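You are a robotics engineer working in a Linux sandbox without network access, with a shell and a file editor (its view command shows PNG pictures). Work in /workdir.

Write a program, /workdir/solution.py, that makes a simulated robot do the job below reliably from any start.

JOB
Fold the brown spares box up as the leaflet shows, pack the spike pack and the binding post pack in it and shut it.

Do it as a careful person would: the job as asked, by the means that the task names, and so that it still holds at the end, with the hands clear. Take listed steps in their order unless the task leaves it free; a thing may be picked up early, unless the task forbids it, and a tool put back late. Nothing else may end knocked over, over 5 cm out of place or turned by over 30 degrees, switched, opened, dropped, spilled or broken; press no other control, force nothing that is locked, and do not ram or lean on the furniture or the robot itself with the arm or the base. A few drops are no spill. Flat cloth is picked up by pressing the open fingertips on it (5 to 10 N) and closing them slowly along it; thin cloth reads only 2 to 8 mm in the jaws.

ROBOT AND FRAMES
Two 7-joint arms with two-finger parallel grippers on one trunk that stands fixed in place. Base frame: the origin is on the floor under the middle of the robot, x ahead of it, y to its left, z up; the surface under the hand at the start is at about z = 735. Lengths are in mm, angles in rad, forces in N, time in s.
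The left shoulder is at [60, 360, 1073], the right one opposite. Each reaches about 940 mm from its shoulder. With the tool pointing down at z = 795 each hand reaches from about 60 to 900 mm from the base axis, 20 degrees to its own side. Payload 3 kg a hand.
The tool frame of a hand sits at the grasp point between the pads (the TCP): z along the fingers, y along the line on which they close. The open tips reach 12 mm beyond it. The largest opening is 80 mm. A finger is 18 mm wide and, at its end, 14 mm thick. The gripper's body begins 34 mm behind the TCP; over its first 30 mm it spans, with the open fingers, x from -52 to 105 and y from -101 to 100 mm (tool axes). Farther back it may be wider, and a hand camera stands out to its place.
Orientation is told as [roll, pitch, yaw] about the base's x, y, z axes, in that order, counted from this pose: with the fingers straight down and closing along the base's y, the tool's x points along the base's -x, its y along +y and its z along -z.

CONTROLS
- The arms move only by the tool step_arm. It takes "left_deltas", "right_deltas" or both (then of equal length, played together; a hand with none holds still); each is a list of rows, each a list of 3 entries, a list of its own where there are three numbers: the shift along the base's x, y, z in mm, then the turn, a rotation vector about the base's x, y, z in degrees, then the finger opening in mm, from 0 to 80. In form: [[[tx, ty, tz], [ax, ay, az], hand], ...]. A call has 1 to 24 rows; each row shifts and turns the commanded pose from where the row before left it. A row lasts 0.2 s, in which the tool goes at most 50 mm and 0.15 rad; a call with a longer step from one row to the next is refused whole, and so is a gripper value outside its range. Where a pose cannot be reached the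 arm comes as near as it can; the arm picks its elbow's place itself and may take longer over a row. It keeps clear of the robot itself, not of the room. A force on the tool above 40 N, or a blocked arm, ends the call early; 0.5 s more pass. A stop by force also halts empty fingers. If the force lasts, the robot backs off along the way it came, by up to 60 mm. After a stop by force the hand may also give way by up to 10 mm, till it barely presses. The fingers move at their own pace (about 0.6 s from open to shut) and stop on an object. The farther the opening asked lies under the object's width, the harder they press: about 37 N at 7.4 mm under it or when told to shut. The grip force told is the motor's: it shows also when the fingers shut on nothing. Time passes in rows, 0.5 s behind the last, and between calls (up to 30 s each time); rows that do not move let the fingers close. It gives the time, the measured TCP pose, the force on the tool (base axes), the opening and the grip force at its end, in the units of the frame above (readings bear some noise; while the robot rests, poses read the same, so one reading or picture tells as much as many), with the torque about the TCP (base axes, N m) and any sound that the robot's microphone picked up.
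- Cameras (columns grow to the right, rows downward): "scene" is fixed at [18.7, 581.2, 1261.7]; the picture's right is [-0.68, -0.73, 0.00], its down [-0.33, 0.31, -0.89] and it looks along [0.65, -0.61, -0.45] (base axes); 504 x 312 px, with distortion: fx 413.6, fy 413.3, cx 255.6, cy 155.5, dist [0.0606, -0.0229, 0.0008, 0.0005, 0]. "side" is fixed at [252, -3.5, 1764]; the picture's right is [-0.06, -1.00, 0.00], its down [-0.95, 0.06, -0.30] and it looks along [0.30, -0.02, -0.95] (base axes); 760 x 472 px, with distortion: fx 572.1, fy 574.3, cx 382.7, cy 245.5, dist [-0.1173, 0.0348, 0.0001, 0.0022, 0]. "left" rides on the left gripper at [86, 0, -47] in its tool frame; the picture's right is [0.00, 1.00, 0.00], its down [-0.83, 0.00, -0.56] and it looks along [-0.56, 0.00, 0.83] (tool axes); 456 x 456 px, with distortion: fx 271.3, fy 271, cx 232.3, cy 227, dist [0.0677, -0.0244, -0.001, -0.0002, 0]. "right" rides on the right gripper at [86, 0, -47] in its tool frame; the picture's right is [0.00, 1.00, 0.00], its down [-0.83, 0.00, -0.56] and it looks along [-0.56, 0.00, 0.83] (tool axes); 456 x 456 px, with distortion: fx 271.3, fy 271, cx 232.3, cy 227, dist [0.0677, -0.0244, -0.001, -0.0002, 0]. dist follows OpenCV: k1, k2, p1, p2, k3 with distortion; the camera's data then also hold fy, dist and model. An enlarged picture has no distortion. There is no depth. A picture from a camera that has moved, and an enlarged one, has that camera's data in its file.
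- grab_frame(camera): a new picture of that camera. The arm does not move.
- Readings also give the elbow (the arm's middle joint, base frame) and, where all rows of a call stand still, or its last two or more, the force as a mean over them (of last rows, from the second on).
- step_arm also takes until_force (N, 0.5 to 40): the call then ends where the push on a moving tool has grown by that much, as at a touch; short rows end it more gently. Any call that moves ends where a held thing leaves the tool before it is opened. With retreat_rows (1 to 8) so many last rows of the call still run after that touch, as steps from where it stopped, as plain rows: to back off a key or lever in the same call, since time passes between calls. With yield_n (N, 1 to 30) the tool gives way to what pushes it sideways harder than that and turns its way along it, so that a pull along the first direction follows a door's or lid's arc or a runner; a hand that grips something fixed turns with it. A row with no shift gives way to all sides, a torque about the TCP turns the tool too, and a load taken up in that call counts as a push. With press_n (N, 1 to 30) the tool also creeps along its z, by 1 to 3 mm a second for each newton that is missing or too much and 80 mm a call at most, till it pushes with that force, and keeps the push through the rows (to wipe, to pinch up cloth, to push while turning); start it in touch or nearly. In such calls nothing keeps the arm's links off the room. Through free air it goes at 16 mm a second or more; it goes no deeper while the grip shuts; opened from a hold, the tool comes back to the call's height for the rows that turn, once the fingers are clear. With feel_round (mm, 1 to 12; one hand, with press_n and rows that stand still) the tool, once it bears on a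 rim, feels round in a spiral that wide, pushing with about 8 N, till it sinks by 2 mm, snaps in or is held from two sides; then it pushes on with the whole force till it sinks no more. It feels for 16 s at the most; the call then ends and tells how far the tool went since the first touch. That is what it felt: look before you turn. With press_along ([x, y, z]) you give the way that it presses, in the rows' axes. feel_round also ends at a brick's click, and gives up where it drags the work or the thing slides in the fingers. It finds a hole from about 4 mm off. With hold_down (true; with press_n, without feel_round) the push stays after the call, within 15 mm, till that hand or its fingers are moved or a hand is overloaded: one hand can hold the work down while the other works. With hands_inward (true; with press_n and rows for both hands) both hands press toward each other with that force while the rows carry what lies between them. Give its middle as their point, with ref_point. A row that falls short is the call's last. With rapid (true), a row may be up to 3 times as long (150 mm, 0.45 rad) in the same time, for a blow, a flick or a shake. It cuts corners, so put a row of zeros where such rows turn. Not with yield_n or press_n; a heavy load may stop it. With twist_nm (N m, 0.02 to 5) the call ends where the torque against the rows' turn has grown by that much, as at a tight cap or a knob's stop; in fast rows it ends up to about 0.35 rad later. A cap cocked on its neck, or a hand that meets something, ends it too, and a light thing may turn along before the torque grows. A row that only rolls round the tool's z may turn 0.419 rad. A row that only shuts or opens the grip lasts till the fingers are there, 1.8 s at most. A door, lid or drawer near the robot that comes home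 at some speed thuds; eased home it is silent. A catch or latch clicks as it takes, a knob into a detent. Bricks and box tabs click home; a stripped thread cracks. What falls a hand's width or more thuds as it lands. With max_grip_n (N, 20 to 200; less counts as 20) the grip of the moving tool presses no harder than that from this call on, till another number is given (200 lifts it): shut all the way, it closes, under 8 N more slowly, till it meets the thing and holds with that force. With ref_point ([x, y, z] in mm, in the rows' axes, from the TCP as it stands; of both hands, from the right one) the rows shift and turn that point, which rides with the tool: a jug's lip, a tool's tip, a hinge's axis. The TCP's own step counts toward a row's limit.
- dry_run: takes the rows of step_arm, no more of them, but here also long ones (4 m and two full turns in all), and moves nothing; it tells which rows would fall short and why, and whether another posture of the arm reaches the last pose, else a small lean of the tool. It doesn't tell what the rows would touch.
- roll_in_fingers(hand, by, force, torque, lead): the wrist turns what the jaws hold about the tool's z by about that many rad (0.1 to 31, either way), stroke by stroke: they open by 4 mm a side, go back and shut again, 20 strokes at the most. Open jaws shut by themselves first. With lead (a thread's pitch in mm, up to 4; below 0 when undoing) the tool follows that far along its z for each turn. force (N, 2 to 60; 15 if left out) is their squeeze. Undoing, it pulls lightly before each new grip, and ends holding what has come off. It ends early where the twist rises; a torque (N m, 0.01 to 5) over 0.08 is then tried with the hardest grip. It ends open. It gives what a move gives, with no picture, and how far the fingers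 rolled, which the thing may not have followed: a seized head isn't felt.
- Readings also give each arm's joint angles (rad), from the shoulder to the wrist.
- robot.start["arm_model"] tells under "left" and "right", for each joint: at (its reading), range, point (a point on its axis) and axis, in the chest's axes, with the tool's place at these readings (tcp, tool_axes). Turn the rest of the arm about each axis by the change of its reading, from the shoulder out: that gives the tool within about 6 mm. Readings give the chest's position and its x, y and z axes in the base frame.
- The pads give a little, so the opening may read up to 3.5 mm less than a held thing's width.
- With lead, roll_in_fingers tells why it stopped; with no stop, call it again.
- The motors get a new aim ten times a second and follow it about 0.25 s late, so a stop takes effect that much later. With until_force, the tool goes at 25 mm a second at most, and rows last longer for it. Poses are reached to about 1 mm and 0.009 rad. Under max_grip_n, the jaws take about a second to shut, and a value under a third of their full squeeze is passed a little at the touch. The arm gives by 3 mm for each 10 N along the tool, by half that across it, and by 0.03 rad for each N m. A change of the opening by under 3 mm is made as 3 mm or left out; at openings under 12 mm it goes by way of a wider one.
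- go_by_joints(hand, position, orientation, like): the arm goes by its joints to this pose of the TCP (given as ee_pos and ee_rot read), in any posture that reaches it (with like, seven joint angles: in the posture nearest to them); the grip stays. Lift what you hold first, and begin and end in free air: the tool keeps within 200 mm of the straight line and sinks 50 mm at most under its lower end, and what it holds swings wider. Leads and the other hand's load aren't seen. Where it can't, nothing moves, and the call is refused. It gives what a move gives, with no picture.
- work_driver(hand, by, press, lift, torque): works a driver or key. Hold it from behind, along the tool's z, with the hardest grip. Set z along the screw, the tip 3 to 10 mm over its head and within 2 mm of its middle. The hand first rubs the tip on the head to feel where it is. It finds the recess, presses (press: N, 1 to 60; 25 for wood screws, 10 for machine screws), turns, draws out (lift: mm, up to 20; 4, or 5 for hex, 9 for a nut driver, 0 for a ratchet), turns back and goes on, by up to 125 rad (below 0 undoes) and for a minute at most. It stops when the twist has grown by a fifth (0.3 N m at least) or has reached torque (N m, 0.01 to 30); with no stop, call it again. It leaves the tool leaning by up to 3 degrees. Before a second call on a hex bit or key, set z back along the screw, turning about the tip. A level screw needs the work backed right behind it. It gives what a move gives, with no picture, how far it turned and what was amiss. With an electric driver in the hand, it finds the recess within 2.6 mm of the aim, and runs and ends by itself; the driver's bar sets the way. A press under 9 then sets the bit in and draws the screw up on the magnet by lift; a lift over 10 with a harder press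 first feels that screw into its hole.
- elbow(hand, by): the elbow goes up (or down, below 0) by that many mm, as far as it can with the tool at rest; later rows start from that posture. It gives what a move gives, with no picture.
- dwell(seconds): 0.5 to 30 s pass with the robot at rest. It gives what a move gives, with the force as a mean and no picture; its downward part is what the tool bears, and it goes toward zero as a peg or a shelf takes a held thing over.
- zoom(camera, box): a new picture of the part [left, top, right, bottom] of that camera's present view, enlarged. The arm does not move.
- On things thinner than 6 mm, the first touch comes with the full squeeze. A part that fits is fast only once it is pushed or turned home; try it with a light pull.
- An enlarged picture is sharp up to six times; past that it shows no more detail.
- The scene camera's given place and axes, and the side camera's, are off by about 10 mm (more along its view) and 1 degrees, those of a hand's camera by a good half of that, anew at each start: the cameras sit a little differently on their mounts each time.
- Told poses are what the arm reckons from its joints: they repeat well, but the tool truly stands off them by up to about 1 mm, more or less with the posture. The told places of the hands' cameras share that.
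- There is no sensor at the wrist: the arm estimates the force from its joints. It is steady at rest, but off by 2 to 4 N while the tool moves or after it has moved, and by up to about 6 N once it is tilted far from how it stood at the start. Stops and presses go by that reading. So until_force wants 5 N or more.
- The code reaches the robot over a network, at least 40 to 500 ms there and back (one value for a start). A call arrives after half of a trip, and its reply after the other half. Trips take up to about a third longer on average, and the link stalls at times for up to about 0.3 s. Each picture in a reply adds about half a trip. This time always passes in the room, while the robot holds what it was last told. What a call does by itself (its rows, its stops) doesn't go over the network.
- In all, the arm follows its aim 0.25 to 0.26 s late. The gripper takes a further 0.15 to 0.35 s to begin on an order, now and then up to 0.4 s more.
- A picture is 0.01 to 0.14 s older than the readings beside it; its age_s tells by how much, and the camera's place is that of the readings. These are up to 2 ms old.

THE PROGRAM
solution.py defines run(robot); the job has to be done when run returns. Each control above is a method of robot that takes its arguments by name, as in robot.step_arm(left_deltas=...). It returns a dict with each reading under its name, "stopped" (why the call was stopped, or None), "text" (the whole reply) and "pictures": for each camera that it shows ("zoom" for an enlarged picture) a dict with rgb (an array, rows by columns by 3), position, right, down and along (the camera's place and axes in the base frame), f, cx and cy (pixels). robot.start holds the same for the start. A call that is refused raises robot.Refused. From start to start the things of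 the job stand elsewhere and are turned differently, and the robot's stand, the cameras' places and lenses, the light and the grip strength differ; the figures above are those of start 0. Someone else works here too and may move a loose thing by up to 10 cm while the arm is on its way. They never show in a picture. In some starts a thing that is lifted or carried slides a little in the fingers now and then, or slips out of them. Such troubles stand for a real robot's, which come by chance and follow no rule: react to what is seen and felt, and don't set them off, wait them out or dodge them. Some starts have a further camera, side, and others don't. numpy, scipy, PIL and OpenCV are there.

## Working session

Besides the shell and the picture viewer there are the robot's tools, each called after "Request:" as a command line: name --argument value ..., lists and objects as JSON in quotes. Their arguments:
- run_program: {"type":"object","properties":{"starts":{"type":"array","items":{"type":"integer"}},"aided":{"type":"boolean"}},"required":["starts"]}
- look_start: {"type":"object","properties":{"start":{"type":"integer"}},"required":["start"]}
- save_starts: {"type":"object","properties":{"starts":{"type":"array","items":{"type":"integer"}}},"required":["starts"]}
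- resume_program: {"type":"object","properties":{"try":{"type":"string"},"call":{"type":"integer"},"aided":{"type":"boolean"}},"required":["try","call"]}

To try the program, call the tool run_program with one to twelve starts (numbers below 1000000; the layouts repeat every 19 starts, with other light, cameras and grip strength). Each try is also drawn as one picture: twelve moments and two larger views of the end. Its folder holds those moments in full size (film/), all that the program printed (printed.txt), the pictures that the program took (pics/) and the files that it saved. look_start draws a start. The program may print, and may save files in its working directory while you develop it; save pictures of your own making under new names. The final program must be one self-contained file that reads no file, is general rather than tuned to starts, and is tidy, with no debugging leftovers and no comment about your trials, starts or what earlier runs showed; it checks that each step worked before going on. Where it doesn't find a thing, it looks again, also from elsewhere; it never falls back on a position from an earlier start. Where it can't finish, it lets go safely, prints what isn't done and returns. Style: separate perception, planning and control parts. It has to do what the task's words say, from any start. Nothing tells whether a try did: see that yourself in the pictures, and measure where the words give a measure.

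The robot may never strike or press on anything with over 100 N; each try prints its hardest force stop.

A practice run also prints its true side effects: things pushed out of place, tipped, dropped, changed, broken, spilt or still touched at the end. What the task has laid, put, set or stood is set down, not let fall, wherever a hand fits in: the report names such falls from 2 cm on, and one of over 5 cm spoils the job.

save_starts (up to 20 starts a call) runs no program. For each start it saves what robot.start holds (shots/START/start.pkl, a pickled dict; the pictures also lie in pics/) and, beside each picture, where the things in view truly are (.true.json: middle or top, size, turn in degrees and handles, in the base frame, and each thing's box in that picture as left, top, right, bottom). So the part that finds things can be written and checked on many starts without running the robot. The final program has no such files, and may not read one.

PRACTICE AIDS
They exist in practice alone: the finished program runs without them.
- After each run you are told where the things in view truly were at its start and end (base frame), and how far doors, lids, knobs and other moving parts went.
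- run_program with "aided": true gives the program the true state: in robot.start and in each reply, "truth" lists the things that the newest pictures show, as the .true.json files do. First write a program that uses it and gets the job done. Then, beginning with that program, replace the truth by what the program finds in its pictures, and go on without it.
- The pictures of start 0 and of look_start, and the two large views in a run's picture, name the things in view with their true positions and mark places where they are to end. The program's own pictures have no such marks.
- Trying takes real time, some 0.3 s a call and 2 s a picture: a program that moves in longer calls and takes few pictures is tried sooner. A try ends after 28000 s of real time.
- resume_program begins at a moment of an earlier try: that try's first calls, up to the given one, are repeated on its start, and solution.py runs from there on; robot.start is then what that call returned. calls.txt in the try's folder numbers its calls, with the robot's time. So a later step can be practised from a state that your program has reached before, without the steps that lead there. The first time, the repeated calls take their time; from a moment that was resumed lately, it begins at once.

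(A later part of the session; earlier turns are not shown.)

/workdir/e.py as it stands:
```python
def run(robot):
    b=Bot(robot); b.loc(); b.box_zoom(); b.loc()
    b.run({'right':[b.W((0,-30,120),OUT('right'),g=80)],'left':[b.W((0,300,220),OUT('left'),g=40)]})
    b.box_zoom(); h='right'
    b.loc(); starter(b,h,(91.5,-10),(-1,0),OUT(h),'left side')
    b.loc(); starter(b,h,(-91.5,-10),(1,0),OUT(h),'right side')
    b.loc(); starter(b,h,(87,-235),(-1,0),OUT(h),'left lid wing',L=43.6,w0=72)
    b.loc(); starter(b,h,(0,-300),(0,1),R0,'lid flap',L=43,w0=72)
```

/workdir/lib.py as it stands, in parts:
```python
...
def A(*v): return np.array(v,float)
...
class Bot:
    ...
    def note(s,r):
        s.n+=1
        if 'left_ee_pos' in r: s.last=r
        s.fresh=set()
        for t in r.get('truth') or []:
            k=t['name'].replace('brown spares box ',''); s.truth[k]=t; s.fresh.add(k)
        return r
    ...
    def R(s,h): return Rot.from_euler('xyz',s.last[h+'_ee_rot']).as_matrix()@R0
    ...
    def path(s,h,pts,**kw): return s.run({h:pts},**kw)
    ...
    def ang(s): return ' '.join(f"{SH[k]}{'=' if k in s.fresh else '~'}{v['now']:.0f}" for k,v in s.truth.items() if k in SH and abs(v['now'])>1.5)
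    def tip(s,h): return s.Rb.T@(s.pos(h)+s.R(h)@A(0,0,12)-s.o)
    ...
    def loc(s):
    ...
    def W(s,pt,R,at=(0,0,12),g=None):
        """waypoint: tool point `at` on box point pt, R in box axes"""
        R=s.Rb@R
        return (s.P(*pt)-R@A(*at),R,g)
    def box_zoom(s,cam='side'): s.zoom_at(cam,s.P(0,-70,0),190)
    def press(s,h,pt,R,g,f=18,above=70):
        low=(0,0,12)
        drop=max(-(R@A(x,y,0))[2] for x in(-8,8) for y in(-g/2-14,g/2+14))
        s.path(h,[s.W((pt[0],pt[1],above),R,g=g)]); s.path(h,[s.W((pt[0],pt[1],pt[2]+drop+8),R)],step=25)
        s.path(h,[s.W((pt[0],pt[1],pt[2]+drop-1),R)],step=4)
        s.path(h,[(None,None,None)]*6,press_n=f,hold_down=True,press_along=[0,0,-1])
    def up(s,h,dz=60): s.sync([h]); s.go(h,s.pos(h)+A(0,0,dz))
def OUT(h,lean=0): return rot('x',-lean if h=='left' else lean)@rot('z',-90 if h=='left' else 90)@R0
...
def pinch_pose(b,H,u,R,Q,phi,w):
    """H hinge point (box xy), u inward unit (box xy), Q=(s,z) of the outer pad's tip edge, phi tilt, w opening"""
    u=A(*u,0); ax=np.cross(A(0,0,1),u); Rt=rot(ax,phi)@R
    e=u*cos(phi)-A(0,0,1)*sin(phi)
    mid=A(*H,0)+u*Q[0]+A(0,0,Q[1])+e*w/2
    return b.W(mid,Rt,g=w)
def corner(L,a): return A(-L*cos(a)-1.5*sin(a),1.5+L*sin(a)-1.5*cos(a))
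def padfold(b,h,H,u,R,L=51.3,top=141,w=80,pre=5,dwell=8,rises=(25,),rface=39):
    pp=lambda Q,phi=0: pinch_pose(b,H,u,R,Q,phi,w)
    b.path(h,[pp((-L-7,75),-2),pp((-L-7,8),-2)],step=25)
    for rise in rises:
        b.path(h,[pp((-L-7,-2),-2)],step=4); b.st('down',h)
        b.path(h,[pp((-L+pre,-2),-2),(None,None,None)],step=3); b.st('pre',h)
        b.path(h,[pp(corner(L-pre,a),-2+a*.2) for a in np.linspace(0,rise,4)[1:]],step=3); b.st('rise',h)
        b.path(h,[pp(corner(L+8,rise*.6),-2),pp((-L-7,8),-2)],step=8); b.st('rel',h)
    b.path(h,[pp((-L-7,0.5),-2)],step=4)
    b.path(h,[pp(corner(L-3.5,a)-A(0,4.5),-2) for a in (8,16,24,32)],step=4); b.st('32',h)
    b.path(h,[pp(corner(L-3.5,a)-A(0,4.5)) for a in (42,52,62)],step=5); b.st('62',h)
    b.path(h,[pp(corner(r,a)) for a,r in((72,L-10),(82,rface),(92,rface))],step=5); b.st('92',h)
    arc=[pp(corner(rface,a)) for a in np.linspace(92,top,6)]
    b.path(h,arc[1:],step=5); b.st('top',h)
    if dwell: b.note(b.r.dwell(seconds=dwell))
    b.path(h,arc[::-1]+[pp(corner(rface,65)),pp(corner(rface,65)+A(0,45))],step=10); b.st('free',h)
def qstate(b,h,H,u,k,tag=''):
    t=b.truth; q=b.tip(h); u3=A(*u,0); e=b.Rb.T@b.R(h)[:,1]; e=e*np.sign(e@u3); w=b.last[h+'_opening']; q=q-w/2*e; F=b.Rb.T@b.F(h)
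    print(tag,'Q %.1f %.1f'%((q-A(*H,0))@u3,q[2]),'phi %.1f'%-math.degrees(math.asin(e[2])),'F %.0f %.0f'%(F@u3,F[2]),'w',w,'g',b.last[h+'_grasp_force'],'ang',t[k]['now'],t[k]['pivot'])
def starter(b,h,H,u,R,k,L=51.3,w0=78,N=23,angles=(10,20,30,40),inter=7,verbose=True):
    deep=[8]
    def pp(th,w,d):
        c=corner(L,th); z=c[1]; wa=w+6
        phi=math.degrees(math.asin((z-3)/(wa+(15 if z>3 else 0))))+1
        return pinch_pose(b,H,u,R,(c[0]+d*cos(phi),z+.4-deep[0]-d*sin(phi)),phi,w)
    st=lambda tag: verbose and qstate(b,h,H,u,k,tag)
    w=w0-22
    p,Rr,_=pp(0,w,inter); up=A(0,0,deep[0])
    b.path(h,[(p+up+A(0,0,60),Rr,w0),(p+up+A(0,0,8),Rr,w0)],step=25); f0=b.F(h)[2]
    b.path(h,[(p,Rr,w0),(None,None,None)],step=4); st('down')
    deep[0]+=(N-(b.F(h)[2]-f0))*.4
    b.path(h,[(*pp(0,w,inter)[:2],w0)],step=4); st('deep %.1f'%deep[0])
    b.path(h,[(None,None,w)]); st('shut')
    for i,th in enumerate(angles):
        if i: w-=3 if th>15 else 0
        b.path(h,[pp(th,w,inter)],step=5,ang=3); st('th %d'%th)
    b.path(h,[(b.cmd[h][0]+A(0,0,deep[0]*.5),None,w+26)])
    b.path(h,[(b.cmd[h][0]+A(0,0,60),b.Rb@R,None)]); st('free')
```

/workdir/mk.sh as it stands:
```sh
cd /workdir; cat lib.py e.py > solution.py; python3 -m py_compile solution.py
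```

Request:
run_program --starts '[6]' --aided true

```text
start 6: the program ran to its end; ended at 68 s after 43 calls; force stops 5, the hardest at 40 N; side effects: none; picture: runs/023_start6/film.png
truly, at the start (base frame, mm): brown spares box middle [590.0, -136.0, 736.0], turned 179.0 degrees; spike pack middle [610.0, 122.0, 746.0], turned -73.0 degrees; brown spares box inside top [590.0, -137.0, 738.0], turned 179.0 degrees; binding post pack middle [762.0, 206.0, 746.0], turned 168.0 degrees; oak diffuser block middle [630.0, 445.0, 760.0], turned -85.0 degrees; brown spares box right back ear middle [471.0, -246.0, 736.0], turned to 0.0 degrees (shut 90.0, open 0.0); brown spares box back wall middle [588.0, -248.0, 736.0], turned to -0.0 degrees (shut 90.0, open 0.0); brown spares box right side middle [472.0, -134.0, 736.0], turned to -0.0 degrees (shut 90.0, open 0.0); brown spares box right lid wing middle [479.0, -357.0, 736.0], turned to 0.0 degrees (shut 90.0, open 0.0); cherry diffuser block middle [755.0, 445.0, 775.0], turned -86.0 degrees; oak diffuser block middle [630.0, 525.0, 780.0], turned -90.0 degrees; brown spares box lid middle [586.0, -355.0, 736.0], turned to 0.0 degrees (shut 90.0, open 0.0); brown spares box inner wall middle [592.0, 34.0, 736.0], turned to -0.0 degrees (shut 90.0, open 0.0); brown spares box wall top middle [592.0, 5.0, 736.0], turned to -0.0 degrees (shut 90.0, open 0.0); brown spares box right front ear middle [474.0, -21.0, 736.0], turned to -0.0 degrees (shut 90.0, open 0.0); brown spares box left back ear middle [705.0, -249.0, 736.0], turned to 0.0 degrees (shut 90.0, open 0.0)
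truly, at the end (base frame, mm): brown spares box middle [585.0, -122.0, 737.0], turned 177.0 degrees; spike pack middle [610.0, 122.0, 746.0], turned -73.0 degrees; brown spares box inside top [585.0, -124.0, 738.0], turned 177.0 degrees; binding post pack middle [762.0, 206.0, 746.0], turned 168.0 degrees; brown spares box lid flap middle [569.0, -443.0, 737.0], turned to 0.4 degrees (shut 90.0, open 0.0); brown spares box lid middle [574.0, -341.0, 736.0], turned to 0.1 degrees (shut 90.0, open 0.0); brown spares box left lid wing middle [680.0, -349.0, 740.0], turned to 9.5 degrees (shut 90.0, open 0.0); brown spares box right lid wing middle [467.0, -339.0, 737.0], turned to 0.5 degrees (shut 90.0, open 0.0); brown spares box back wall middle [579.0, -234.0, 737.0], turned to -0.2 degrees (shut 90.0, open 0.0); brown spares box right back ear middle [463.0, -228.0, 739.0], turned to 0.1 degrees (shut 90.0, open 0.0); brown spares box left back ear middle [696.0, -239.0, 737.0], turned to 0.3 degrees (shut 90.0, open 0.0); brown spares box inner wall middle [593.0, 48.0, 737.0], turned to -0.0 degrees (shut 90.0, open 0.0); brown spares box wall top middle [591.0, 19.0, 737.0], turned to -0.0 degrees (shut 90.0, open 0.0); brown spares box front wall middle [590.0, -10.0, 737.0], turned to 0.0 degrees (shut 90.0, open 0.0); brown spares box right front ear middle [473.0, -4.0, 739.0], turned to 0.3 degrees (shut 90.0, open 0.0); brown spares box left front ear middle [707.0, -15.0, 737.0], turned to 0.2 degrees (shut 90.0, open 0.0)
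truly, parts that move: brown spares box right back ear turns from 90 (shut) to 0 (open) degrees: 0 at the start, 0 to 0.3 on the way, 0.1 at the end; brown spares box back wall turns from 90 (shut) to 0 (open) degrees: -0 at the start, -0.4 to 0.2 on the way, -0.2 at the end; brown spares box right side turns from 90 (shut) to 0 (open) degrees: -0 at the start, -0 to 15.1 on the way, 4.5 at the end; brown spares box right lid wing turns from 90 (shut) to 0 (open) degrees: 0 at the start, 0 to 0.5 on the way, 0.5 at the end; brown spares box lid turns from 90 (shut) to 0 (open) degrees: 0 at the start, -0.2 to 0.3 on the way, 0.1 at the end; brown spares box inner wall turns from 90 (shut) to 0 (open) degrees: -0 at the start, -0 to -0 on the way, -0 at the end; brown spares box wall top turns from 90 (shut) to 0 (open) degrees: -0 at the start, -0.1 to -0 on the way, -0 at the end; brown spares box right front ear turns from 90 (shut) to 0 (open) degrees: -0 at the start, -0 to 0.5 on the way, 0.3 at the end
 ang 1.2 [681.0, -136.0, 736.0]
free Q -44.5 73.4 phi 0.1 F -0 0 w 72.9 g 0.1 ang 1.2 [670.0, -136.0, 736.0]
down Q -53.2 -1.5 phi -3.3 F -6 18 w 77.0 g 0.0 ang 0.2 [487.0, -134.0, 736.0]
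deep 10.2 Q -52.8 -2.0 phi -3.6 F -8 23 w 76.6 g 0.1 ang 0.2 [487.0, -134.0, 736.0]
  ! stopped in row 1 (right hand): the force on the tool passed its limit at 40 N (the readings are from after the stop); the commanded pose is now the measured one
shut Q -48.0 -1.4 phi -4.2 F -0 2 w 71.8 g 0.9 ang 1.0 [499.0, -135.0, 736.0]
th 10 Q -41.1 7.0 phi 3.9 F -0 25 w 58.5 g 4.7 ang 7.1 [496.0, -134.0, 736.0]
th 20 Q -39.4 14.3 phi 10.4 F 1 20 w 57.7 g 10.2 ang 15.1 [496.0, -134.0, 736.0]
th 30 Q -33.2 21.6 phi 18.5 F 4 19 w 49.6 g 0.1 ang 4.5 [495.0, -134.0, 736.0]
th 40 Q -27.5 27.7 phi 26.0 F 5 20 w 45.9 g 0.1 ang 4.5 [494.0, -134.0, 736.0]
free Q -44.1 72.3 phi 0.3 F -1 0 w 72.9 g 0.1 ang 4.5 [500.0, -135.0, 736.0]
down Q -48.2 0.7 phi -1.8 F 9 18 w 72.2 g 0.0 ang 0.1 [675.0, -357.0, 736.0]
deep 10.4 Q -48.2 0.7 phi -1.8 F 11 22 w 72.2 g 0.1 ang 0.1 [675.0, -357.0, 736.0]
shut Q -42.1 0.9 phi -2.1 F 2 21 w 54.4 g 8.8 ang 0.7 [674.0, -357.0, 736.0]
th 10 Q -41.7 6.6 phi 3.5 F -3 18 w 54.0 g 8.7 ang 8.3 [674.0, -357.0, 736.0]
th 20 Q -40.4 12.8 phi 10.0 F -5 17 w 51.4 g 10.4 ang 16.8 [674.0, -357.0, 736.0]
th 30 Q -37.4 20.2 phi 17.2 F -3 17 w 48.5 g 9.4 ang 27.1 [674.0, -357.0, 736.0]
th 40 Q -30.1 23.8 phi 24.9 F -1 17 w 38.9 g 0.1 ang 9.5 [667.0, -357.0, 736.0]
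  ! stopped in row 1 (right hand): the force on the tool passed its limit at 40 N (the readings are from after the stop); the commanded pose is now the measured one
free Q -40.5 76.8 phi 0.3 F 1 0 w 66.6 g 0.1 ang 9.5 [661.0, -357.0, 736.0]
down Q -47.6 0.8 phi -1.7 F 2 23 w 71.8 g 0.0 ang 0.4 [570.0, -434.0, 736.0]
deep 8.6 Q -47.6 0.7 phi -1.7 F 2 25 w 71.8 g 0.2 ang 0.4 [570.0, -434.0, 736.0]
  ! stopped in row 1 (right hand): the force on the tool passed its limit at 40 N (the readings are from after the stop); the commanded pose is now the measured one
shut Q -45.5 1.2 phi -1.9 F -1 4 w 66.6 g 0.0 ang 1.0 [572.0, -425.0, 736.0]
th 10 Q -33.6 6.5 phi 3.8 F -1 20 w 50.0 g 0.3 ang 0.2 [572.0, -429.0, 736.0]
th 20 Q -30.2 12.1 phi 10.1 F 3 19 w 46.6 g 0.1 ang 0.2 [572.0, -429.0, 736.0]
th 30 Q -26.4 18.2 phi 16.9 F 3 20 w 43.7 g 0.1 ang 0.2 [572.0, -430.0, 736.0]
th 40 Q -22.1 23.0 phi 23.6 F 4 20 w 40.3 g 0.0 ang 0.2 [572.0, -431.0, 736.0]
free Q -36.6 70.4 phi 0.3 F -2 1 w 67.0 g 0.0 ang 0.4 [570.0, -422.0, 736.0]
```

```bash
cd /workdir
python3 - <<'EOF'
s=open('lib.py').read()
s=s[:s.index('def starter(b,h,H,u,R,k')]
s+='''SHO={'left':A(60,360,0),'right':A(60,-360,0)}
def load(b,h,wp,F):
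    """command offset so that the tool pushes with F (base axes)"""
    r=(wp[0]-SHO[h])*A(1,1,0); r/=np.linalg.norm(r); z=A(0,0,1); t=np.cross(z,r)
    C=.39*np.outer(r,r)+.5*np.outer(t,t)+.35*np.outer(z,z)+.126*(np.outer(r,z)+np.outer(z,r))
    return (wp[0]+C@F,wp[1],wp[2])
def starter(b,h,H,u,R,k,L=51.3,d=12,N=21,a=5,under=4.5,angles=(10,18,26),verbose=True):
    w=L+d; u3=b.Rb@A(*u,0); H=A(*H)+A(*u)*3
    def pp(th,F,wc):
        c=corner(L,th); z=c[1]
        phi=math.degrees(math.asin((z-3)/(w+(15 if z>3 else 0))))
        p,Rr,_=pinch_pose(b,H,u,R,(c[0],z+.9),phi,w)
        p2,Rr,_=pinch_pose(b,H,u,R,(c[0],z+.9),phi+.045*-F[2],w)
        return load(b,h,(p,Rr,wc),F)
    st=lambda tag: verbose and qstate(b,h,H,u,k,tag)
    q=lambda s,z: pinch_pose(b,H,u,R,(-L+s,z),-3.5,w)
    b.path(h,[q(-8,60),q(-8,8)],step=25)
    b.path(h,[q(-8,.5),q(0,.5)],step=3); st('touch')
    b.path(h,[pp(0,A(0,0,-N),w)],step=3); st('press')
    F=A(0,0,-N)+u3*a
    b.path(h,[pp(0,F,w-under)]+[(None,None,None)]*2); st('shut')
    for th in angles:
        b.path(h,[pp(th,F,w-under)],step=5,ang=3); st('th %d'%th)
    b.path(h,[pp(12,A(0,0,0),w-under)],step=4,ang=4)
    b.path(h,[(b.cmd[h][0]+A(0,0,3),None,w+12),(None,None,None),(b.cmd[h][0]+A(0,0,60),b.Rb@R,None)]); st('free')
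'''
open('lib.py','w').write(s)
EOF
sed -i 's/,w0=72//g' e.py; sh mk.sh
```

```text
(no output)
```

Request:
run_program --starts '[6]' --aided true

```text
start 6: the program ran to its end; ended at 57 s after 39 calls; force stops 0; side effects: none; picture: runs/024_start6/film.png
truly, at the start (base frame, mm): brown spares box middle [590.0, -136.0, 736.0], turned 179.0 degrees; spike pack middle [610.0, 122.0, 746.0], turned -73.0 degrees; brown spares box inside top [590.0, -137.0, 738.0], turned 179.0 degrees; binding post pack middle [762.0, 206.0, 746.0], turned 168.0 degrees; oak diffuser block middle [630.0, 445.0, 760.0], turned -85.0 degrees; brown spares box right back ear middle [471.0, -246.0, 736.0], turned to 0.0 degrees (shut 90.0, open 0.0); brown spares box back wall middle [588.0, -248.0, 736.0], turned to -0.0 degrees (shut 90.0, open 0.0); brown spares box right side middle [472.0, -134.0, 736.0], turned to -0.0 degrees (shut 90.0, open 0.0); brown spares box right lid wing middle [479.0, -357.0, 736.0], turned to 0.0 degrees (shut 90.0, open 0.0); cherry diffuser block middle [755.0, 445.0, 775.0], turned -86.0 degrees; oak diffuser block middle [630.0, 525.0, 780.0], turned -90.0 degrees; brown spares box lid middle [586.0, -355.0, 736.0], turned to 0.0 degrees (shut 90.0, open 0.0); brown spares box inner wall middle [592.0, 34.0, 736.0], turned to -0.0 degrees (shut 90.0, open 0.0); brown spares box wall top middle [592.0, 5.0, 736.0], turned to -0.0 degrees (shut 90.0, open 0.0); brown spares box right front ear middle [474.0, -21.0, 736.0], turned to -0.0 degrees (shut 90.0, open 0.0); brown spares box left back ear middle [705.0, -249.0, 736.0], turned to 0.0 degrees (shut 90.0, open 0.0)
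truly, at the end (base frame, mm): brown spares box middle [582.0, -129.0, 737.0], turned 180.0 degrees; spike pack middle [610.0, 122.0, 746.0], turned -73.0 degrees; brown spares box inside top [582.0, -131.0, 738.0], turned 180.0 degrees; binding post pack middle [762.0, 206.0, 746.0], turned 168.0 degrees; brown spares box lid flap middle [579.0, -450.0, 739.0], turned to 6.6 degrees (shut 90.0, open 0.0); brown spares box lid middle [580.0, -348.0, 736.0], turned to 0.0 degrees (shut 90.0, open 0.0); brown spares box right lid wing middle [473.0, -350.0, 737.0], turned to 0.2 degrees (shut 90.0, open 0.0); brown spares box left lid wing middle [687.0, -352.0, 738.0], turned to 4.3 degrees (shut 90.0, open 0.0); brown spares box back wall middle [581.0, -241.0, 737.0], turned to -0.0 degrees (shut 90.0, open 0.0); brown spares box right back ear middle [464.0, -240.0, 738.0], turned to 0.1 degrees (shut 90.0, open 0.0); brown spares box left back ear middle [698.0, -242.0, 737.0], turned to 0.1 degrees (shut 90.0, open 0.0); brown spares box inner wall middle [584.0, 41.0, 737.0], turned to -0.0 degrees (shut 90.0, open 0.0); brown spares box wall top middle [583.0, 12.0, 737.0], turned to -0.0 degrees (shut 90.0, open 0.0); brown spares box front wall middle [583.0, -17.0, 737.0], turned to 0.0 degrees (shut 90.0, open 0.0); brown spares box left front ear middle [700.0, -17.0, 737.0], turned to 0.2 degrees (shut 90.0, open 0.0); brown spares box right front ear middle [466.0, -15.0, 738.0], turned to 0.0 degrees (shut 90.0, open 0.0)
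truly, parts that move: brown spares box right back ear turns from 90 (shut) to 0 (open) degrees: 0 at the start, 0 to 0.1 on the way, 0.1 at the end; brown spares box back wall turns from 90 (shut) to 0 (open) degrees: -0 at the start, -0.1 to 0.1 on the way, -0 at the end; brown spares box right side turns from 90 (shut) to 0 (open) degrees: -0 at the start, -0.1 to 15.4 on the way, 2.2 at the end; brown spares box right lid wing turns from 90 (shut) to 0 (open) degrees: 0 at the start, 0 to 0.2 on the way, 0.2 at the end; brown spares box lid turns from 90 (shut) to 0 (open) degrees: 0 at the start, -0.1 to 0 on the way, 0 at the end; brown spares box inner wall turns from 90 (shut) to 0 (open) degrees: -0 at the start, -0 to -0 on the way, -0 at the end; brown spares box wall top turns from 90 (shut) to 0 (open) degrees: -0 at the start, -0 to -0 on the way, -0 at the end; brown spares box right front ear turns from 90 (shut) to 0 (open) degrees: -0 at the start, -0 to -0 on the way, 0 at the end
touch Q -51.2 1.0 phi -3.1 F -2 4 w 63.3 g 0.8 ang -0.0 [678.0, -137.0, 737.0]
press Q -50.5 1.1 phi -2.0 F -2 14 w 63.6 g 1.3 ang 0.0 [678.0, -137.0, 736.0]
shut Q -48.4 1.0 phi -1.7 F -4 15 w 62.2 g 6.7 ang 0.3 [676.0, -137.0, 736.0]
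th 10 Q -46.6 8.7 phi 4.7 F -3 13 w 61.4 g 4.9 ang 8.6 [674.0, -138.0, 736.0]
th 18 Q -42.9 14.3 phi 9.7 F 1 12 w 58.8 g 0.0 ang 0.0 [674.0, -137.0, 736.0]
th 26 Q -40.7 20.9 phi 15.2 F -2 12 w 57.7 g 0.0 ang 0.0 [674.0, -137.0, 736.0]
free Q -54.2 67.4 phi -0.1 F -1 1 w 75.1 g 0.1 ang 0.0 [675.0, -137.0, 736.0]
touch Q -51.0 -0.2 phi -3.3 F -1 1 w 63.3 g 0.9 ang -0.1 [495.0, -135.0, 737.0]
press Q -51.2 -0.4 phi -3.0 F 0 15 w 63.3 g 0.7 ang 0.1 [495.0, -135.0, 736.0]
shut Q -50.6 -0.3 phi -2.9 F -5 17 w 62.2 g 6.3 ang 0.3 [495.0, -135.0, 736.0]
th 10 Q -49.7 7.7 phi 4.1 F -6 15 w 61.8 g 5.3 ang 9.4 [495.0, -135.0, 736.0]
th 18 Q -47.7 13.5 phi 8.8 F -5 14 w 61.0 g 3.7 ang 15.4 [496.0, -135.0, 736.0]
th 26 Q -43.0 20.1 phi 14.5 F -1 14 w 58.1 g 0.0 ang 2.2 [496.0, -135.0, 736.0]
free Q -55.2 67.2 phi 0.1 F -1 2 w 75.1 g 0.1 ang 2.2 [496.0, -135.0, 737.0]
touch Q -43.4 1.1 phi -3.1 F -2 2 w 55.5 g 0.6 ang -0.0 [669.0, -357.0, 737.0]
press Q -43.2 1.0 phi -2.1 F -4 12 w 55.1 g 0.8 ang 0.0 [669.0, -357.0, 736.0]
shut Q -41.9 0.7 phi -2.1 F -3 16 w 55.1 g 8.2 ang 0.1 [668.0, -357.0, 736.0]
th 10 Q -40.0 7.3 phi 4.2 F -4 15 w 54.8 g 7.9 ang 8.8 [667.0, -357.0, 736.0]
th 18 Q -38.1 12.3 phi 8.9 F -2 12 w 54.0 g 6.9 ang 15.5 [666.0, -357.0, 736.0]
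th 26 Q -32.6 17.1 phi 13.6 F 0 13 w 50.3 g 0.0 ang 4.3 [665.0, -357.0, 736.0]
free Q -46.9 66.7 phi -0.3 F 0 0 w 67.3 g 0.0 ang 4.3 [668.0, -357.0, 736.0]
touch Q -45.1 1.3 phi -3.4 F -4 3 w 55.9 g 0.8 ang 0.0 [580.0, -436.0, 737.0]
press Q -44.6 0.9 phi -2.2 F -3 16 w 55.5 g 1.1 ang 0.1 [580.0, -435.0, 736.0]
shut Q -44.2 0.9 phi -2.1 F -7 17 w 55.1 g 10.5 ang 0.1 [580.0, -435.0, 736.0]
th 10 Q -41.0 6.8 phi 3.8 F -4 15 w 54.4 g 8.4 ang 8.3 [579.0, -432.0, 736.0]
th 18 Q -39.5 11.7 phi 8.3 F -7 15 w 54.0 g 7.3 ang 14.6 [579.0, -432.0, 736.0]
th 26 Q -36.9 17.4 phi 13.2 F -5 14 w 53.3 g 5.8 ang 22.3 [579.0, -431.0, 736.0]
free Q -47.8 66.6 phi 0.1 F -1 1 w 67.3 g 0.2 ang 6.6 [579.0, -429.0, 736.0]
```

```bash
cd /workdir && python3 - <<'EOF'
s=open('lib.py').read()
i=s.index('def padfold'); j=s.index('def qstate')
s=s[:i]+s[j:]
s=s[:s.index('def starter(b,h,H,u,R,k')]
s=s.replace('.35*np.outer(z,z)','.42*np.outer(z,z)')
s+='''def padQ(b,h,H,u):
    u3=A(*u,0); e=b.Rb.T@b.R(h)[:,1]; e=e*np.sign(e@u3); q=b.tip(h)-b.last[h+'_opening']/2*e
    return A((q-A(*H,0))@u3,q[2])
def starter(b,h,H,u,R,k,L=51.3,d=11,N=26,a=9,under=7,angles=(10,18,26),verbose=True,shove=3):
    w=L+d; u3=b.Rb@A(*u,0); H=A(*H)+A(*u)*shove
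    def pp(th,F,wc):
        c=corner(L,th); z=c[1]
        phi=math.degrees(math.asin((z-3)/(w+(15 if z>3 else 0))))
        p,Rr,_=pinch_pose(b,H,u,R,(c[0],z+.9),phi,w)
        p2,Rr,_=pinch_pose(b,H,u,R,(c[0],z+.9),phi+.04*-F[2],w)
        return load(b,h,(p,Rr,wc),F)
    st=lambda tag: verbose and qstate(b,h,H,u,k,tag)
    q=lambda s,z: pinch_pose(b,H,u,R,(-L+s,z),-3.5,w)
    b.path(h,[q(-5-shove,60),q(-5-shove,8)],step=25)
    b.path(h,[q(-5-shove,.5),q(0,.5)],step=3)
    b.path(h,[pp(0,A(0,0,-N),w)],step=3); st('press')
    F=A(0,0,-N)+u3*a
    b.path(h,[pp(0,F,w-under)]+[(None,None,None)]*2); st('shut')
    for th in angles:
        b.path(h,[pp(th,F,w-under)],step=5,ang=3); st('th %d'%th)
    b.path(h,[pp(10,A(0,0,0),w-under)],step=4,ang=4)
    b.path(h,[(b.cmd[h][0]+A(0,0,2),None,w+14),(None,None,None),(None,None,None)]); st('free')
def padfold(b,h,H,u,R,k,L=51.3,top=141,w=80,pre=3.6,off=5,dwell=8,rface=39):
    pp=lambda Q,phi=0: pinch_pose(b,H,u,R,Q,phi,w)
    st=lambda tag: qstate(b,h,H,u,k,tag)
    b.path(h,[pp((-L-7,8),-3)],step=15)
    b.path(h,[pp((-L-7,0.5),-3),pp((-L+pre,0.5),-3)],step=4); st('pre')
    for aa in((12,18),(24,32),(42,52,62)):
        b.path(h,[pp(corner(L-pre,a)-A(0,off),-3) for a in aa],step=4); st(aa[-1])
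    b.path(h,[pp(corner(r,a)) for a,r in((72,L-10),(82,rface),(92,rface))],step=5); st('92')
    arc=[pp(corner(rface,a)) for a in np.linspace(92,top,6)]
    b.path(h,arc[1:],step=5); st('top')
    if dwell: b.note(b.r.dwell(seconds=dwell))
    b.path(h,arc[::-1]+[pp(corner(rface,65)),pp(corner(rface,65)+A(0,45))],step=10); b.st('free',h)
'''
open('lib.py','w').write(s)
EOF
cat > e.py <<'EOF'
def run(robot):
    b=Bot(robot); b.grip['left']=45; h='right'; R=OUT(h)
    for H,u,k in(((91.5,32),(-1,0),'left side'),((-91.5,32),(1,0),'right side')):
        b.loc(); starter(b,h,H,u,R,k,shove=1)
        b.loc(); padfold(b,h,H,u,R,k)
    b.box_zoom()
EOF
sh mk.sh
```

```text
(no output)
```

Request:
resume_program --try "runs/020_start6" --call 7 --aided true

```text
start 6: the program ran to its end; ended at 83 s after 38 calls; force stops 0; side effects: spares box front is still touched; picture: runs/025_start6/film.png
truly, at the start (base frame, mm): brown spares box middle [590.0, -136.0, 736.0], turned 179.0 degrees; spike pack middle [610.0, 122.0, 746.0], turned -73.0 degrees; brown spares box inside top [590.0, -137.0, 738.0], turned 179.0 degrees; binding post pack middle [762.0, 206.0, 746.0], turned 168.0 degrees; oak diffuser block middle [630.0, 445.0, 760.0], turned -85.0 degrees; brown spares box right back ear middle [471.0, -246.0, 736.0], turned to 0.0 degrees (shut 90.0, open 0.0); brown spares box back wall middle [588.0, -248.0, 736.0], turned to -0.0 degrees (shut 90.0, open 0.0); brown spares box right side middle [472.0, -134.0, 736.0], turned to -0.0 degrees (shut 90.0, open 0.0); brown spares box right lid wing middle [479.0, -357.0, 736.0], turned to 0.0 degrees (shut 90.0, open 0.0); cherry diffuser block middle [755.0, 445.0, 775.0],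 turned -86.0 degrees; oak diffuser block middle [630.0, 525.0, 780.0], turned -90.0 degrees; brown spares box lid middle [586.0, -355.0, 736.0], turned to 0.0 degrees (shut 90.0, open 0.0); brown spares box inner wall middle [592.0, 34.0, 736.0], turned to -0.0 degrees (shut 90.0, open 0.0); brown spares box wall top middle [592.0, 5.0, 736.0], turned to -0.0 degrees (shut 90.0, open 0.0); brown spares box right front ear middle [474.0, -21.0, 736.0], turned to -0.0 degrees (shut 90.0, open 0.0); brown spares box left back ear middle [705.0, -249.0, 736.0], turned to 0.0 degrees (shut 90.0, open 0.0)
truly, at the end (base frame, mm): brown spares box middle [593.0, -137.0, 737.0], turned 179.0 degrees; spike pack middle [610.0, 122.0, 746.0], turned -73.0 degrees; brown spares box inside top [593.0, -139.0, 738.0], turned 179.0 degrees; binding post pack middle [762.0, 206.0, 746.0], turned 168.0 degrees; brown spares box wall top middle [595.0, 4.0, 736.0], turned to 1.8 degrees (shut 90.0, open 0.0); brown spares box front wall middle [594.0, -25.0, 736.0], turned to -0.1 degrees (shut 90.0, open 0.0); brown spares box inner wall middle [595.0, 33.0, 737.0], turned to -0.0 degrees (shut 90.0, open 0.0); brown spares box right side middle [497.0, -136.0, 762.0], turned to 79.8 degrees (shut 90.0, open 0.0); brown spares box left front ear middle [691.0, -26.0, 762.0], turned to -1.1 degrees (shut 90.0, open 0.0); brown spares box right front ear middle [498.0, -23.0, 761.0], turned to -1.4 degrees (shut 90.0, open 0.0); brown spares box left side middle [688.0, -138.0, 762.0], turned to 80.4 degrees (shut 90.0, open 0.0); brown spares box right back ear middle [494.0, -247.0, 761.0], turned to -1.4 degrees (shut 90.0, open 0.0); brown spares box back wall middle [591.0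, -249.0, 737.0], turned to 0.0 degrees (shut 90.0, open 0.0); brown spares box left back ear middle [687.0, -250.0, 762.0], turned to -1.1 degrees (shut 90.0, open 0.0); brown spares box right lid wing middle [482.0, -358.0, 737.0], turned to 0.0 degrees (shut 90.0, open 0.0); brown spares box lid middle [589.0, -356.0, 737.0], turned to -0.0 degrees (shut 90.0, open 0.0)
truly, parts that move: brown spares box right back ear turns from 90 (shut) to 0 (open) degrees: 0 at the start, -1.5 to 0 on the way, -1.4 at the end; brown spares box back wall turns from 90 (shut) to 0 (open) degrees: -0 at the start, -1.7 to -0 on the way, 0 at the end; brown spares box right side turns from 90 (shut) to 0 (open) degrees: -0 at the start, -0 to 135.5 on the way, 79.8 at the end; brown spares box right lid wing turns from 90 (shut) to 0 (open) degrees: 0 at the start, 0 to 0 on the way, 0 at the end; brown spares box lid turns from 90 (shut) to 0 (open) degrees: 0 at the start, -0.6 to 0.1 on the way, -0 at the end; brown spares box inner wall turns from 90 (shut) to 0 (open) degrees: -0 at the start, -0 to -0 on the way, -0 at the end; brown spares box wall top turns from 90 (shut) to 0 (open) degrees: -0 at the start, -0 to 2.1 on the way, 1.8 at the end; brown spares box right front ear turns from 90 (shut) to 0 (open) degrees: -0 at the start, -1.4 to 0.4 on the way, -1.4 at the end
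press Q -51.9 1.1 phi -2.0 F -5 19 w 61.8 g 0.0 ang 0.0 [681.0, -137.0, 736.0]
shut Q -51.5 1.4 phi -1.7 F -13 17 w 61.4 g 12.6 ang 0.3 [681.0, -137.0, 736.0]
th 10 Q -50.5 9.3 phi 5.4 F -13 16 w 61.0 g 11.1 ang 9.5 [681.0, -138.0, 736.0]
th 18 Q -48.7 15.5 phi 10.5 F -12 15 w 60.7 g 10.7 ang 16.7 [680.0, -138.0, 736.0]
th 26 Q -45.9 22.3 phi 15.8 F -16 15 w 59.6 g 8.5 ang 24.9 [680.0, -138.0, 736.0]
free Q -58.4 12.3 phi 4.5 F 0 1 w 76.6 g 0.0 ang 8.4 [680.0, -138.0, 736.0]
pre Q -50.0 1.2 phi -2.6 F -5 0 w 79.9 g 0.1 ang 8.8 [680.0, -138.0, 737.0]
18 Q -48.0 9.6 phi -2.7 F -6 -0 w 79.9 g 0.2 ang 18.2 [679.0, -139.0, 737.0]
32 Q -43.4 19.6 phi -3.1 F -6 -1 w 79.9 g 0.3 ang 30.2 [679.0, -140.0, 737.0]
62 Q -25.5 38.4 phi -2.9 F -3 1 w 79.9 g 0.0 ang 59.8 [679.0, -140.0, 737.0]
92 Q -1.4 41.8 phi 0.3 F -2 1 w 79.9 g 0.0 ang 89.4 [679.0, -140.0, 736.0]
top Q 27.7 30.2 phi 0.6 F -3 6 w 79.9 g 0.1 ang 135.4 [679.0, -140.0, 736.0]
[18] free [69.2 32.8 81.2] F [-0. -1. -0.] LS=80 box 587 -137 736 178 0
press Q -51.6 -0.8 phi -3.3 F -4 21 w 62.2 g 0.7 ang 0.0 [496.0, -134.0, 736.0]
shut Q -50.9 -0.3 phi -2.9 F -12 22 w 61.4 g 12.7 ang 0.5 [496.0, -134.0, 736.0]
th 10 Q -49.5 7.5 phi 4.0 F -11 22 w 61.0 g 12.0 ang 9.3 [497.0, -134.0, 736.0]
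th 18 Q -48.6 13.8 phi 9.3 F -12 20 w 60.7 g 10.9 ang 16.4 [497.0, -134.0, 736.0]
th 26 Q -46.1 20.2 phi 14.5 F -15 22 w 59.9 g 9.2 ang 23.9 [498.0, -134.0, 736.0]
free Q -57.4 12.9 phi 4.6 F -0 1 w 76.2 g 0.0 ang 7.7 [498.0, -135.0, 736.0]
pre Q -49.7 0.0 phi -2.7 F -5 1 w 79.9 g 0.0 ang 7.1 [498.0, -135.0, 736.0]
18 Q -47.8 8.3 phi -2.8 F -5 1 w 79.9 g 0.0 ang 16.0 [499.0, -135.0, 737.0]
32 Q -43.8 19.3 phi -2.7 F -7 -1 w 79.9 g 0.0 ang 24.9 [500.0, -135.0, 741.0]
62 Q -25.3 38.0 phi -2.5 F -6 1 w 79.9 g 0.1 ang 56.9 [501.0, -136.0, 738.0]
92 Q -1.2 41.5 phi 0.4 F -5 3 w 79.9 g 0.1 ang 86.7 [501.0, -136.0, 736.0]
top Q 29.3 29.8 phi 0.5 F -3 7 w 79.9 g 0.0 ang 135.0 [501.0, -136.0, 736.0]
[36] free [-69.   32.5  81.2] F [-0. -2.  1.] WT=2 LS=80 RS=80 box 593 -137 737 179 0
```

```bash
cd /workdir
cat >> lib.py <<'EOF'
def ear(b,h,sx,sy,k,z=17,w=56,dwell=8,end=(16,-24)):
    R=OUT(h)
    pp=lambda p,t,zz=z: b.W((sx*(91.5-p+w/2),sy*(84+t),zz),R,g=w)
    st=lambda tag: print(tag,b.ang(),(b.Rb.T@b.F(h)).round(0))
    b.path(h,[pp(-42,38,80),pp(-42,38)],step=25)
    b.path(h,[pp(8,36),pp(22,22),pp(24,5)],step=6); st('mid')
    b.path(h,[pp(24,-10),pp(*end)],step=5); st('top')
    if dwell: b.note(b.r.dwell(seconds=dwell))
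    b.path(h,[pp(24,-10),pp(24,30),pp(24,30,80)],step=12); st('free')
EOF
cat > e.py <<'EOF'
def run(robot):
    b=Bot(robot); b.grip['left']=45; b.loc()
    ear(b,'right',-1,-1,'right back ear'); b.loc()
    ear(b,'right',1,-1,'left back ear'); b.loc()
    b.press('right',(0,-125,3),OUT('right',8),80,18,above=80); b.st('hold','right')
    b.up('left',80); b.box_zoom(); b.loc()
    ear(b,'left',-1,1,'right front ear'); b.loc()
    ear(b,'left',1,1,'left front ear'); b.loc()
    b.path('left',[b.W((0,200,120),OUT('left'))])
    b.box_zoom()
EOF
sh mk.sh
```

```text
(no output)
```

Request:
resume_program --try "runs/025_start6" --call 38 --aided true

```text
start 6: the program ran to its end; ended at 157 s after 29 calls; force stops 2, the hardest at 45 N; side effects: spares box back is still touched; picture: runs/026_start6/film.png
truly, at the start (base frame, mm): brown spares box middle [590.0, -136.0, 736.0], turned 179.0 degrees; spike pack middle [610.0, 122.0, 746.0], turned -73.0 degrees; brown spares box inside top [590.0, -137.0, 738.0], turned 179.0 degrees; binding post pack middle [762.0, 206.0, 746.0], turned 168.0 degrees; oak diffuser block middle [630.0, 445.0, 760.0], turned -85.0 degrees; brown spares box right back ear middle [471.0, -246.0, 736.0], turned to 0.0 degrees (shut 90.0, open 0.0); brown spares box back wall middle [588.0, -248.0, 736.0], turned to -0.0 degrees (shut 90.0, open 0.0); brown spares box right side middle [472.0, -134.0, 736.0], turned to -0.0 degrees (shut 90.0, open 0.0); brown spares box right lid wing middle [479.0, -357.0, 736.0], turned to 0.0 degrees (shut 90.0, open 0.0); cherry diffuser block middle [755.0, 445.0, 775.0], turned -86.0 degrees; oak diffuser block middle [630.0, 525.0, 780.0], turned -90.0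 degrees; brown spares box lid middle [586.0, -355.0, 736.0], turned to 0.0 degrees (shut 90.0, open 0.0); brown spares box inner wall middle [592.0, 34.0, 736.0], turned to -0.0 degrees (shut 90.0, open 0.0); brown spares box wall top middle [592.0, 5.0, 736.0], turned to -0.0 degrees (shut 90.0, open 0.0); brown spares box right front ear middle [474.0, -21.0, 736.0], turned to -0.0 degrees (shut 90.0, open 0.0); brown spares box left back ear middle [705.0, -249.0, 736.0], turned to 0.0 degrees (shut 90.0, open 0.0)
truly, at the end (base frame, mm): brown spares box middle [567.0, -129.0, 736.0], turned 179.0 degrees; spike pack middle [610.0, 123.0, 746.0], turned -74.0 degrees; brown spares box inside top [567.0, -131.0, 738.0], turned 179.0 degrees; binding post pack middle [762.0, 206.0, 746.0], turned 168.0 degrees; brown spares box back wall middle [564.0, -241.0, 736.0], turned to 0.0 degrees (shut 90.0, open 0.0); brown spares box left back ear middle [656.0, -242.0, 763.0], turned to 15.3 degrees (shut 90.0, open 0.0); brown spares box lid middle [562.0, -348.0, 736.0], turned to 0.0 degrees (shut 90.0, open 0.0); brown spares box right back ear middle [448.0, -238.0, 740.0], turned to 0.1 degrees (shut 90.0, open 0.0); brown spares box inner wall middle [571.0, 40.0, 738.0], turned to 1.2 degrees (shut 90.0, open 0.0); brown spares box left side middle [666.0, -131.0, 761.0], turned to 73.9 degrees (shut 90.0, open 0.0); brown spares box wall top middle [570.0, 12.0, 737.0], turned to 1.3 degrees (shut 90.0, open 0.0); brown spares box left lid wing middle [669.0, -354.0, 737.0], turned to 0.3 degrees (shut 90.0, open 0.0); brown spares box front wall middle [569.0, -17.0, 737.0], turned to 0.0 degrees (shut 90.0, open 0.0); brown spares box right lid wing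 middle [455.0, -349.0, 737.0], turned to 0.4 degrees (shut 90.0, open 0.0); brown spares box left front ear middle [639.0, -46.0, 769.0], turned to 88.0 degrees (shut 90.0, open 0.0); brown spares box right side middle [450.0, -126.0, 740.0], turned to 7.0 degrees (shut 90.0, open 0.0)
truly, parts that move: brown spares box right back ear turns from 90 (shut) to 0 (open) degrees: 0 at the start, 0 to 0.1 on the way, 0.1 at the end; brown spares box back wall turns from 90 (shut) to 0 (open) degrees: -0 at the start, -10.7 to -0 on the way, 0 at the end; brown spares box right side turns from 90 (shut) to 0 (open) degrees: -0 at the start, -0 to 24.9 on the way, 7 at the end; brown spares box right lid wing turns from 90 (shut) to 0 (open) degrees: 0 at the start, 0 to 0.4 on the way, 0.4 at the end; brown spares box lid turns from 90 (shut) to 0 (open) degrees: 0 at the start, -0.6 to 8.3 on the way, 0 at the end; brown spares box inner wall turns from 90 (shut) to 0 (open) degrees: -0 at the start, -0 to 2.4 on the way, 1.2 at the end; brown spares box wall top turns from 90 (shut) to 0 (open) degrees: -0 at the start, -0 to 6.1 on the way, 1.3 at the end; brown spares box right front ear turns from 90 (shut) to 0 (open) degrees: -0 at the start, -0 to 1.8 on the way, 1.2 at the end
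mid WT=2 RS=7 LS=80 [-1. -1.  2.]
top WT=2 RS=7 LS=80 [-1. -1.  1.]
free WT=2 RS=7 LS=80 [-1. -1.  1.]
mid FW=2 RS=7 RF=2 LS=108 BW=-11 LB=33 LID=8 [  5. -23.   7.]
top FW=2 RS=7 RF=2 LS=104 BW=-10 LB=38 LID=7 [  4. -25.  10.]
free FW=2 RS=7 LS=102 BW=-8 LB=38 LID=6 [ 1. -1.  0.]
  ! stopped in row 3 (right hand): the force on the tool passed its limit at 45 N (the readings are from after the stop); the commanded pose is now the measured one
  ! stopped in row 9 (right hand): the force on the tool passed its limit at 43 N (the readings are from after the stop); the commanded pose is now the measured one
[14] hold [  11.8 -124.2    7.9] F [-3.  0. 10.] RS~7 LS=81 LB=19 box 575 -111 737 178 0
mid RS=7 LS=81 LB=19 [0. 1. 2.]
top RS=7 LS=81 LB=19 [ 0. -0.  1.]
free RS=7 LS=81 LB=19 [ 1. -0.  0.]
mid WT=6 FW=-10 RS=7 IW=2 LF=46 LS=102 LB=12 LID=3 [ 9. 27. 12.]
top RS=7 LF=152 LS=76 LB=15 [-1.  2.  1.]
free RS=7 LF=88 LS=74 LB=15 [1. 1. 0.]
```

```bash
cd /workdir && ls runs/026_start6/film && cut -c1-60 runs/026_start6/calls.txt | sed -n '1,12p;36,70p' | tr '\n' ';'; echo; cut -c1-60 runs/025_start6/calls.txt | tr '\n' ';'
```

```text
00_6s.png
01_17s.png
02_29s.png
03_48s.png
04_60s.png
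05_73s.png
06_81s.png
07_93s.png
08_108s.png
09_121s.png
10_142s.png
11_157s.png
1 0.1 s zoom;2 3.1 s step_arm;3 3.2 s zoom;4 4.0 s step_arm;5 5.2 s step_arm;6 6.4 s step_arm;7 8.2 s step_arm;8 10.6 s step_arm;9 12.1 s step_arm;10 13.5 s step_arm;11 15.2 s step_arm;12 16.4 s step_arm;36 61.1 s step_arm;37 62.5 s step_arm;38 63.8 s step_arm;39 66.6 s step_arm;40 70.6 s step_arm;41 72.5 s step_arm;42 81.1 s dwell;43 84.1 s step_arm;44 87.5 s step_arm;45 91.2 s step_arm;46 93.2 s step_arm;47 101.8 s dwell;48 104.8 s step_arm;49 106.3 s step_arm;50 108.2 s step_arm;51 110.5 s step_arm;52 112.3 s step_arm;53 114.0 s step_arm;54 114.1 s grab_frame;55 114.2 s zoom;56 117.1 s step_arm;57 120.8 s step_arm;58 122.8 s step_arm;59 131.4 s dwell;60 134.4 s step_arm;61 137.9 s step_arm;62 141.7 s step_arm;63 143.7 s step_arm;64 152.3 s dwell;65 155.3 s step_arm;66 156.6 s step_arm;67 156.7 s zoom;
1 0.1 s zoom;2 3.1 s step_arm;3 3.2 s zoom;4 4.0 s step_arm;5 5.2 s step_arm;6 6.4 s step_arm;7 8.2 s step_arm;8 10.6 s step_arm;9 12.1 s step_arm;10 13.5 s step_arm;11 15.2 s step_arm;12 16.4 s step_arm;13 17.3 s step_arm;14 18.4 s step_arm;15 19.8 s step_arm;16 21.0 s step_arm;17 22.3 s step_arm;18 23.8 s step_arm;19 25.2 s step_arm;20 26.6 s step_arm;21 29.0 s step_arm;22 30.9 s step_arm;23 33.5 s step_arm;24 42.1 s dwell;25 45.3 s step_arm;26 48.0 s step_arm;27 49.6 s step_arm;28 51.0 s step_arm;29 52.7 s step_arm;30 53.9 s step_arm;31 54.9 s step_arm;32 55.9 s step_arm;33 57.0 s step_arm;34 58.2 s step_arm;35 59.5 s step_arm;36 61.1 s step_arm;37 62.5 s step_arm;38 63.8 s step_arm;39 66.2 s step_arm;40 68.2 s step_arm;41 70.8 s step_arm;42 79.3 s dwell;43 82.5 s step_arm;44 82.6 s grab_frame;45 82.7 s zoom;
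```

View /workdir/runs/026_start6/film.png

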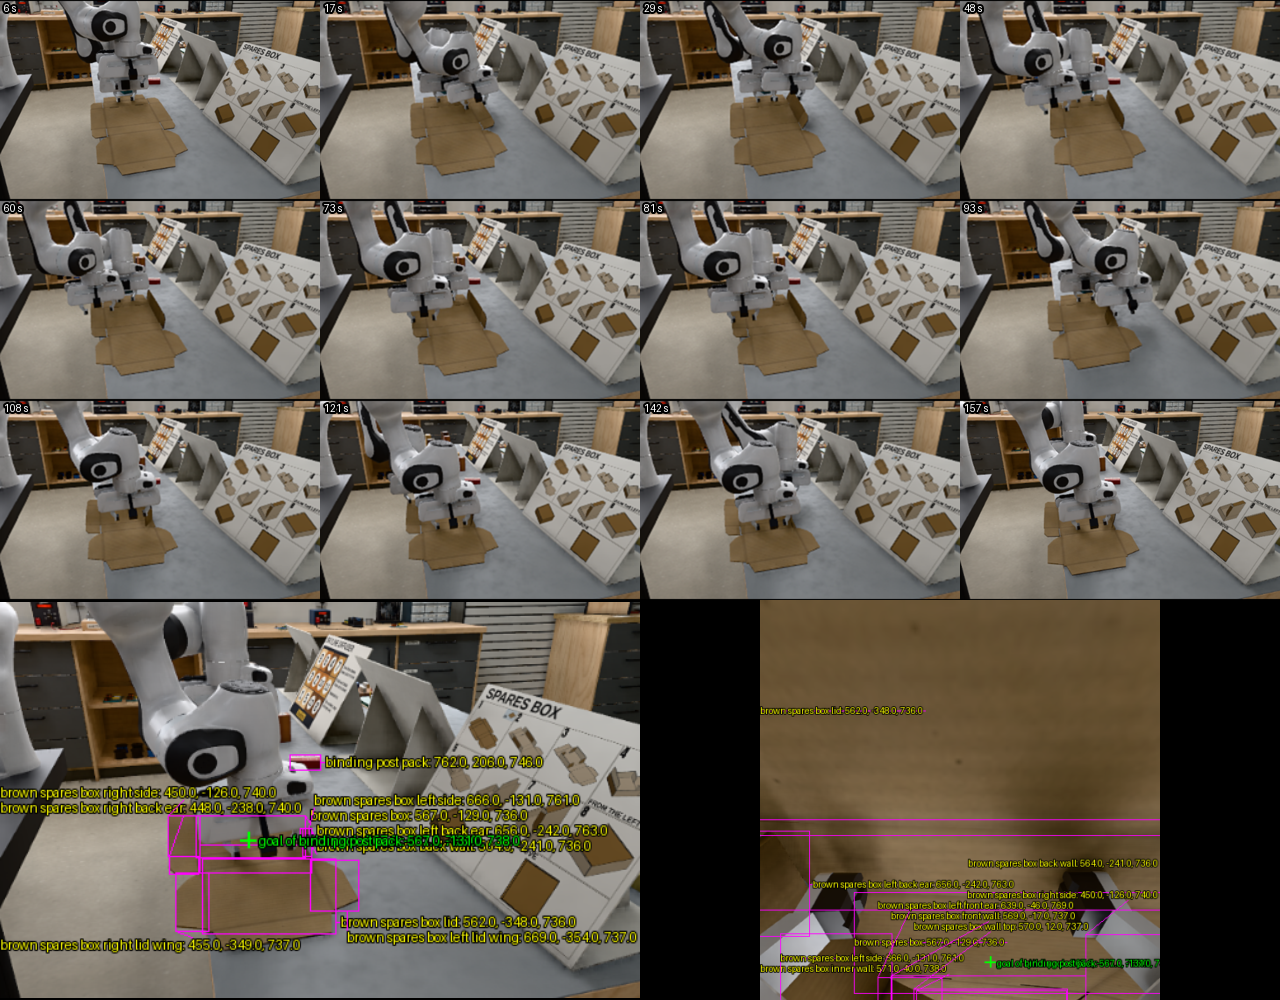

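```bash
cd /workdir && python3 - <<'EOF'
s=open('lib.py').read()
s=s[:s.index('def ear(b')]
s+='''def ear(b,h,sx,sy,k,z=17,dwell=8,shut=27):
    R=OUT(h)
    pp=lambda s,t,w,zz=z: b.W((sx*(91.5-s),sy*(84+t),zz),R,g=w)
    st=lambda tag: print(tag,b.ang(),(b.Rb.T@b.F(h)).round(0))
    b.path(h,[pp(-20+24,42,48,80),pp(-20+24,42,48)],step=25)
    b.path(h,[pp(18+24,40,48),pp(34+24,24,48),pp(38+24,6,48)],step=7); st('one')
    b.path(h,[pp(34+24,66,48),pp(-6,66,48)],step=15); st('rest')
    b.path(h,[pp(-6,40,48),pp(-2,14,48),pp(9,-2,48),pp(10,-24,48)],step=7); st('two')
    b.path(h,[(None,None,shut)]); st('top')
    if dwell: b.note(b.r.dwell(seconds=dwell))
    b.path(h,[(None,None,48),(None,None,None),pp(10,-10,48),pp(10,22,48),pp(10,22,48,80)],step=12); st('free')
'''
open('lib.py','w').write(s)
EOF
sh mk.sh
```

```text
(no output)
```

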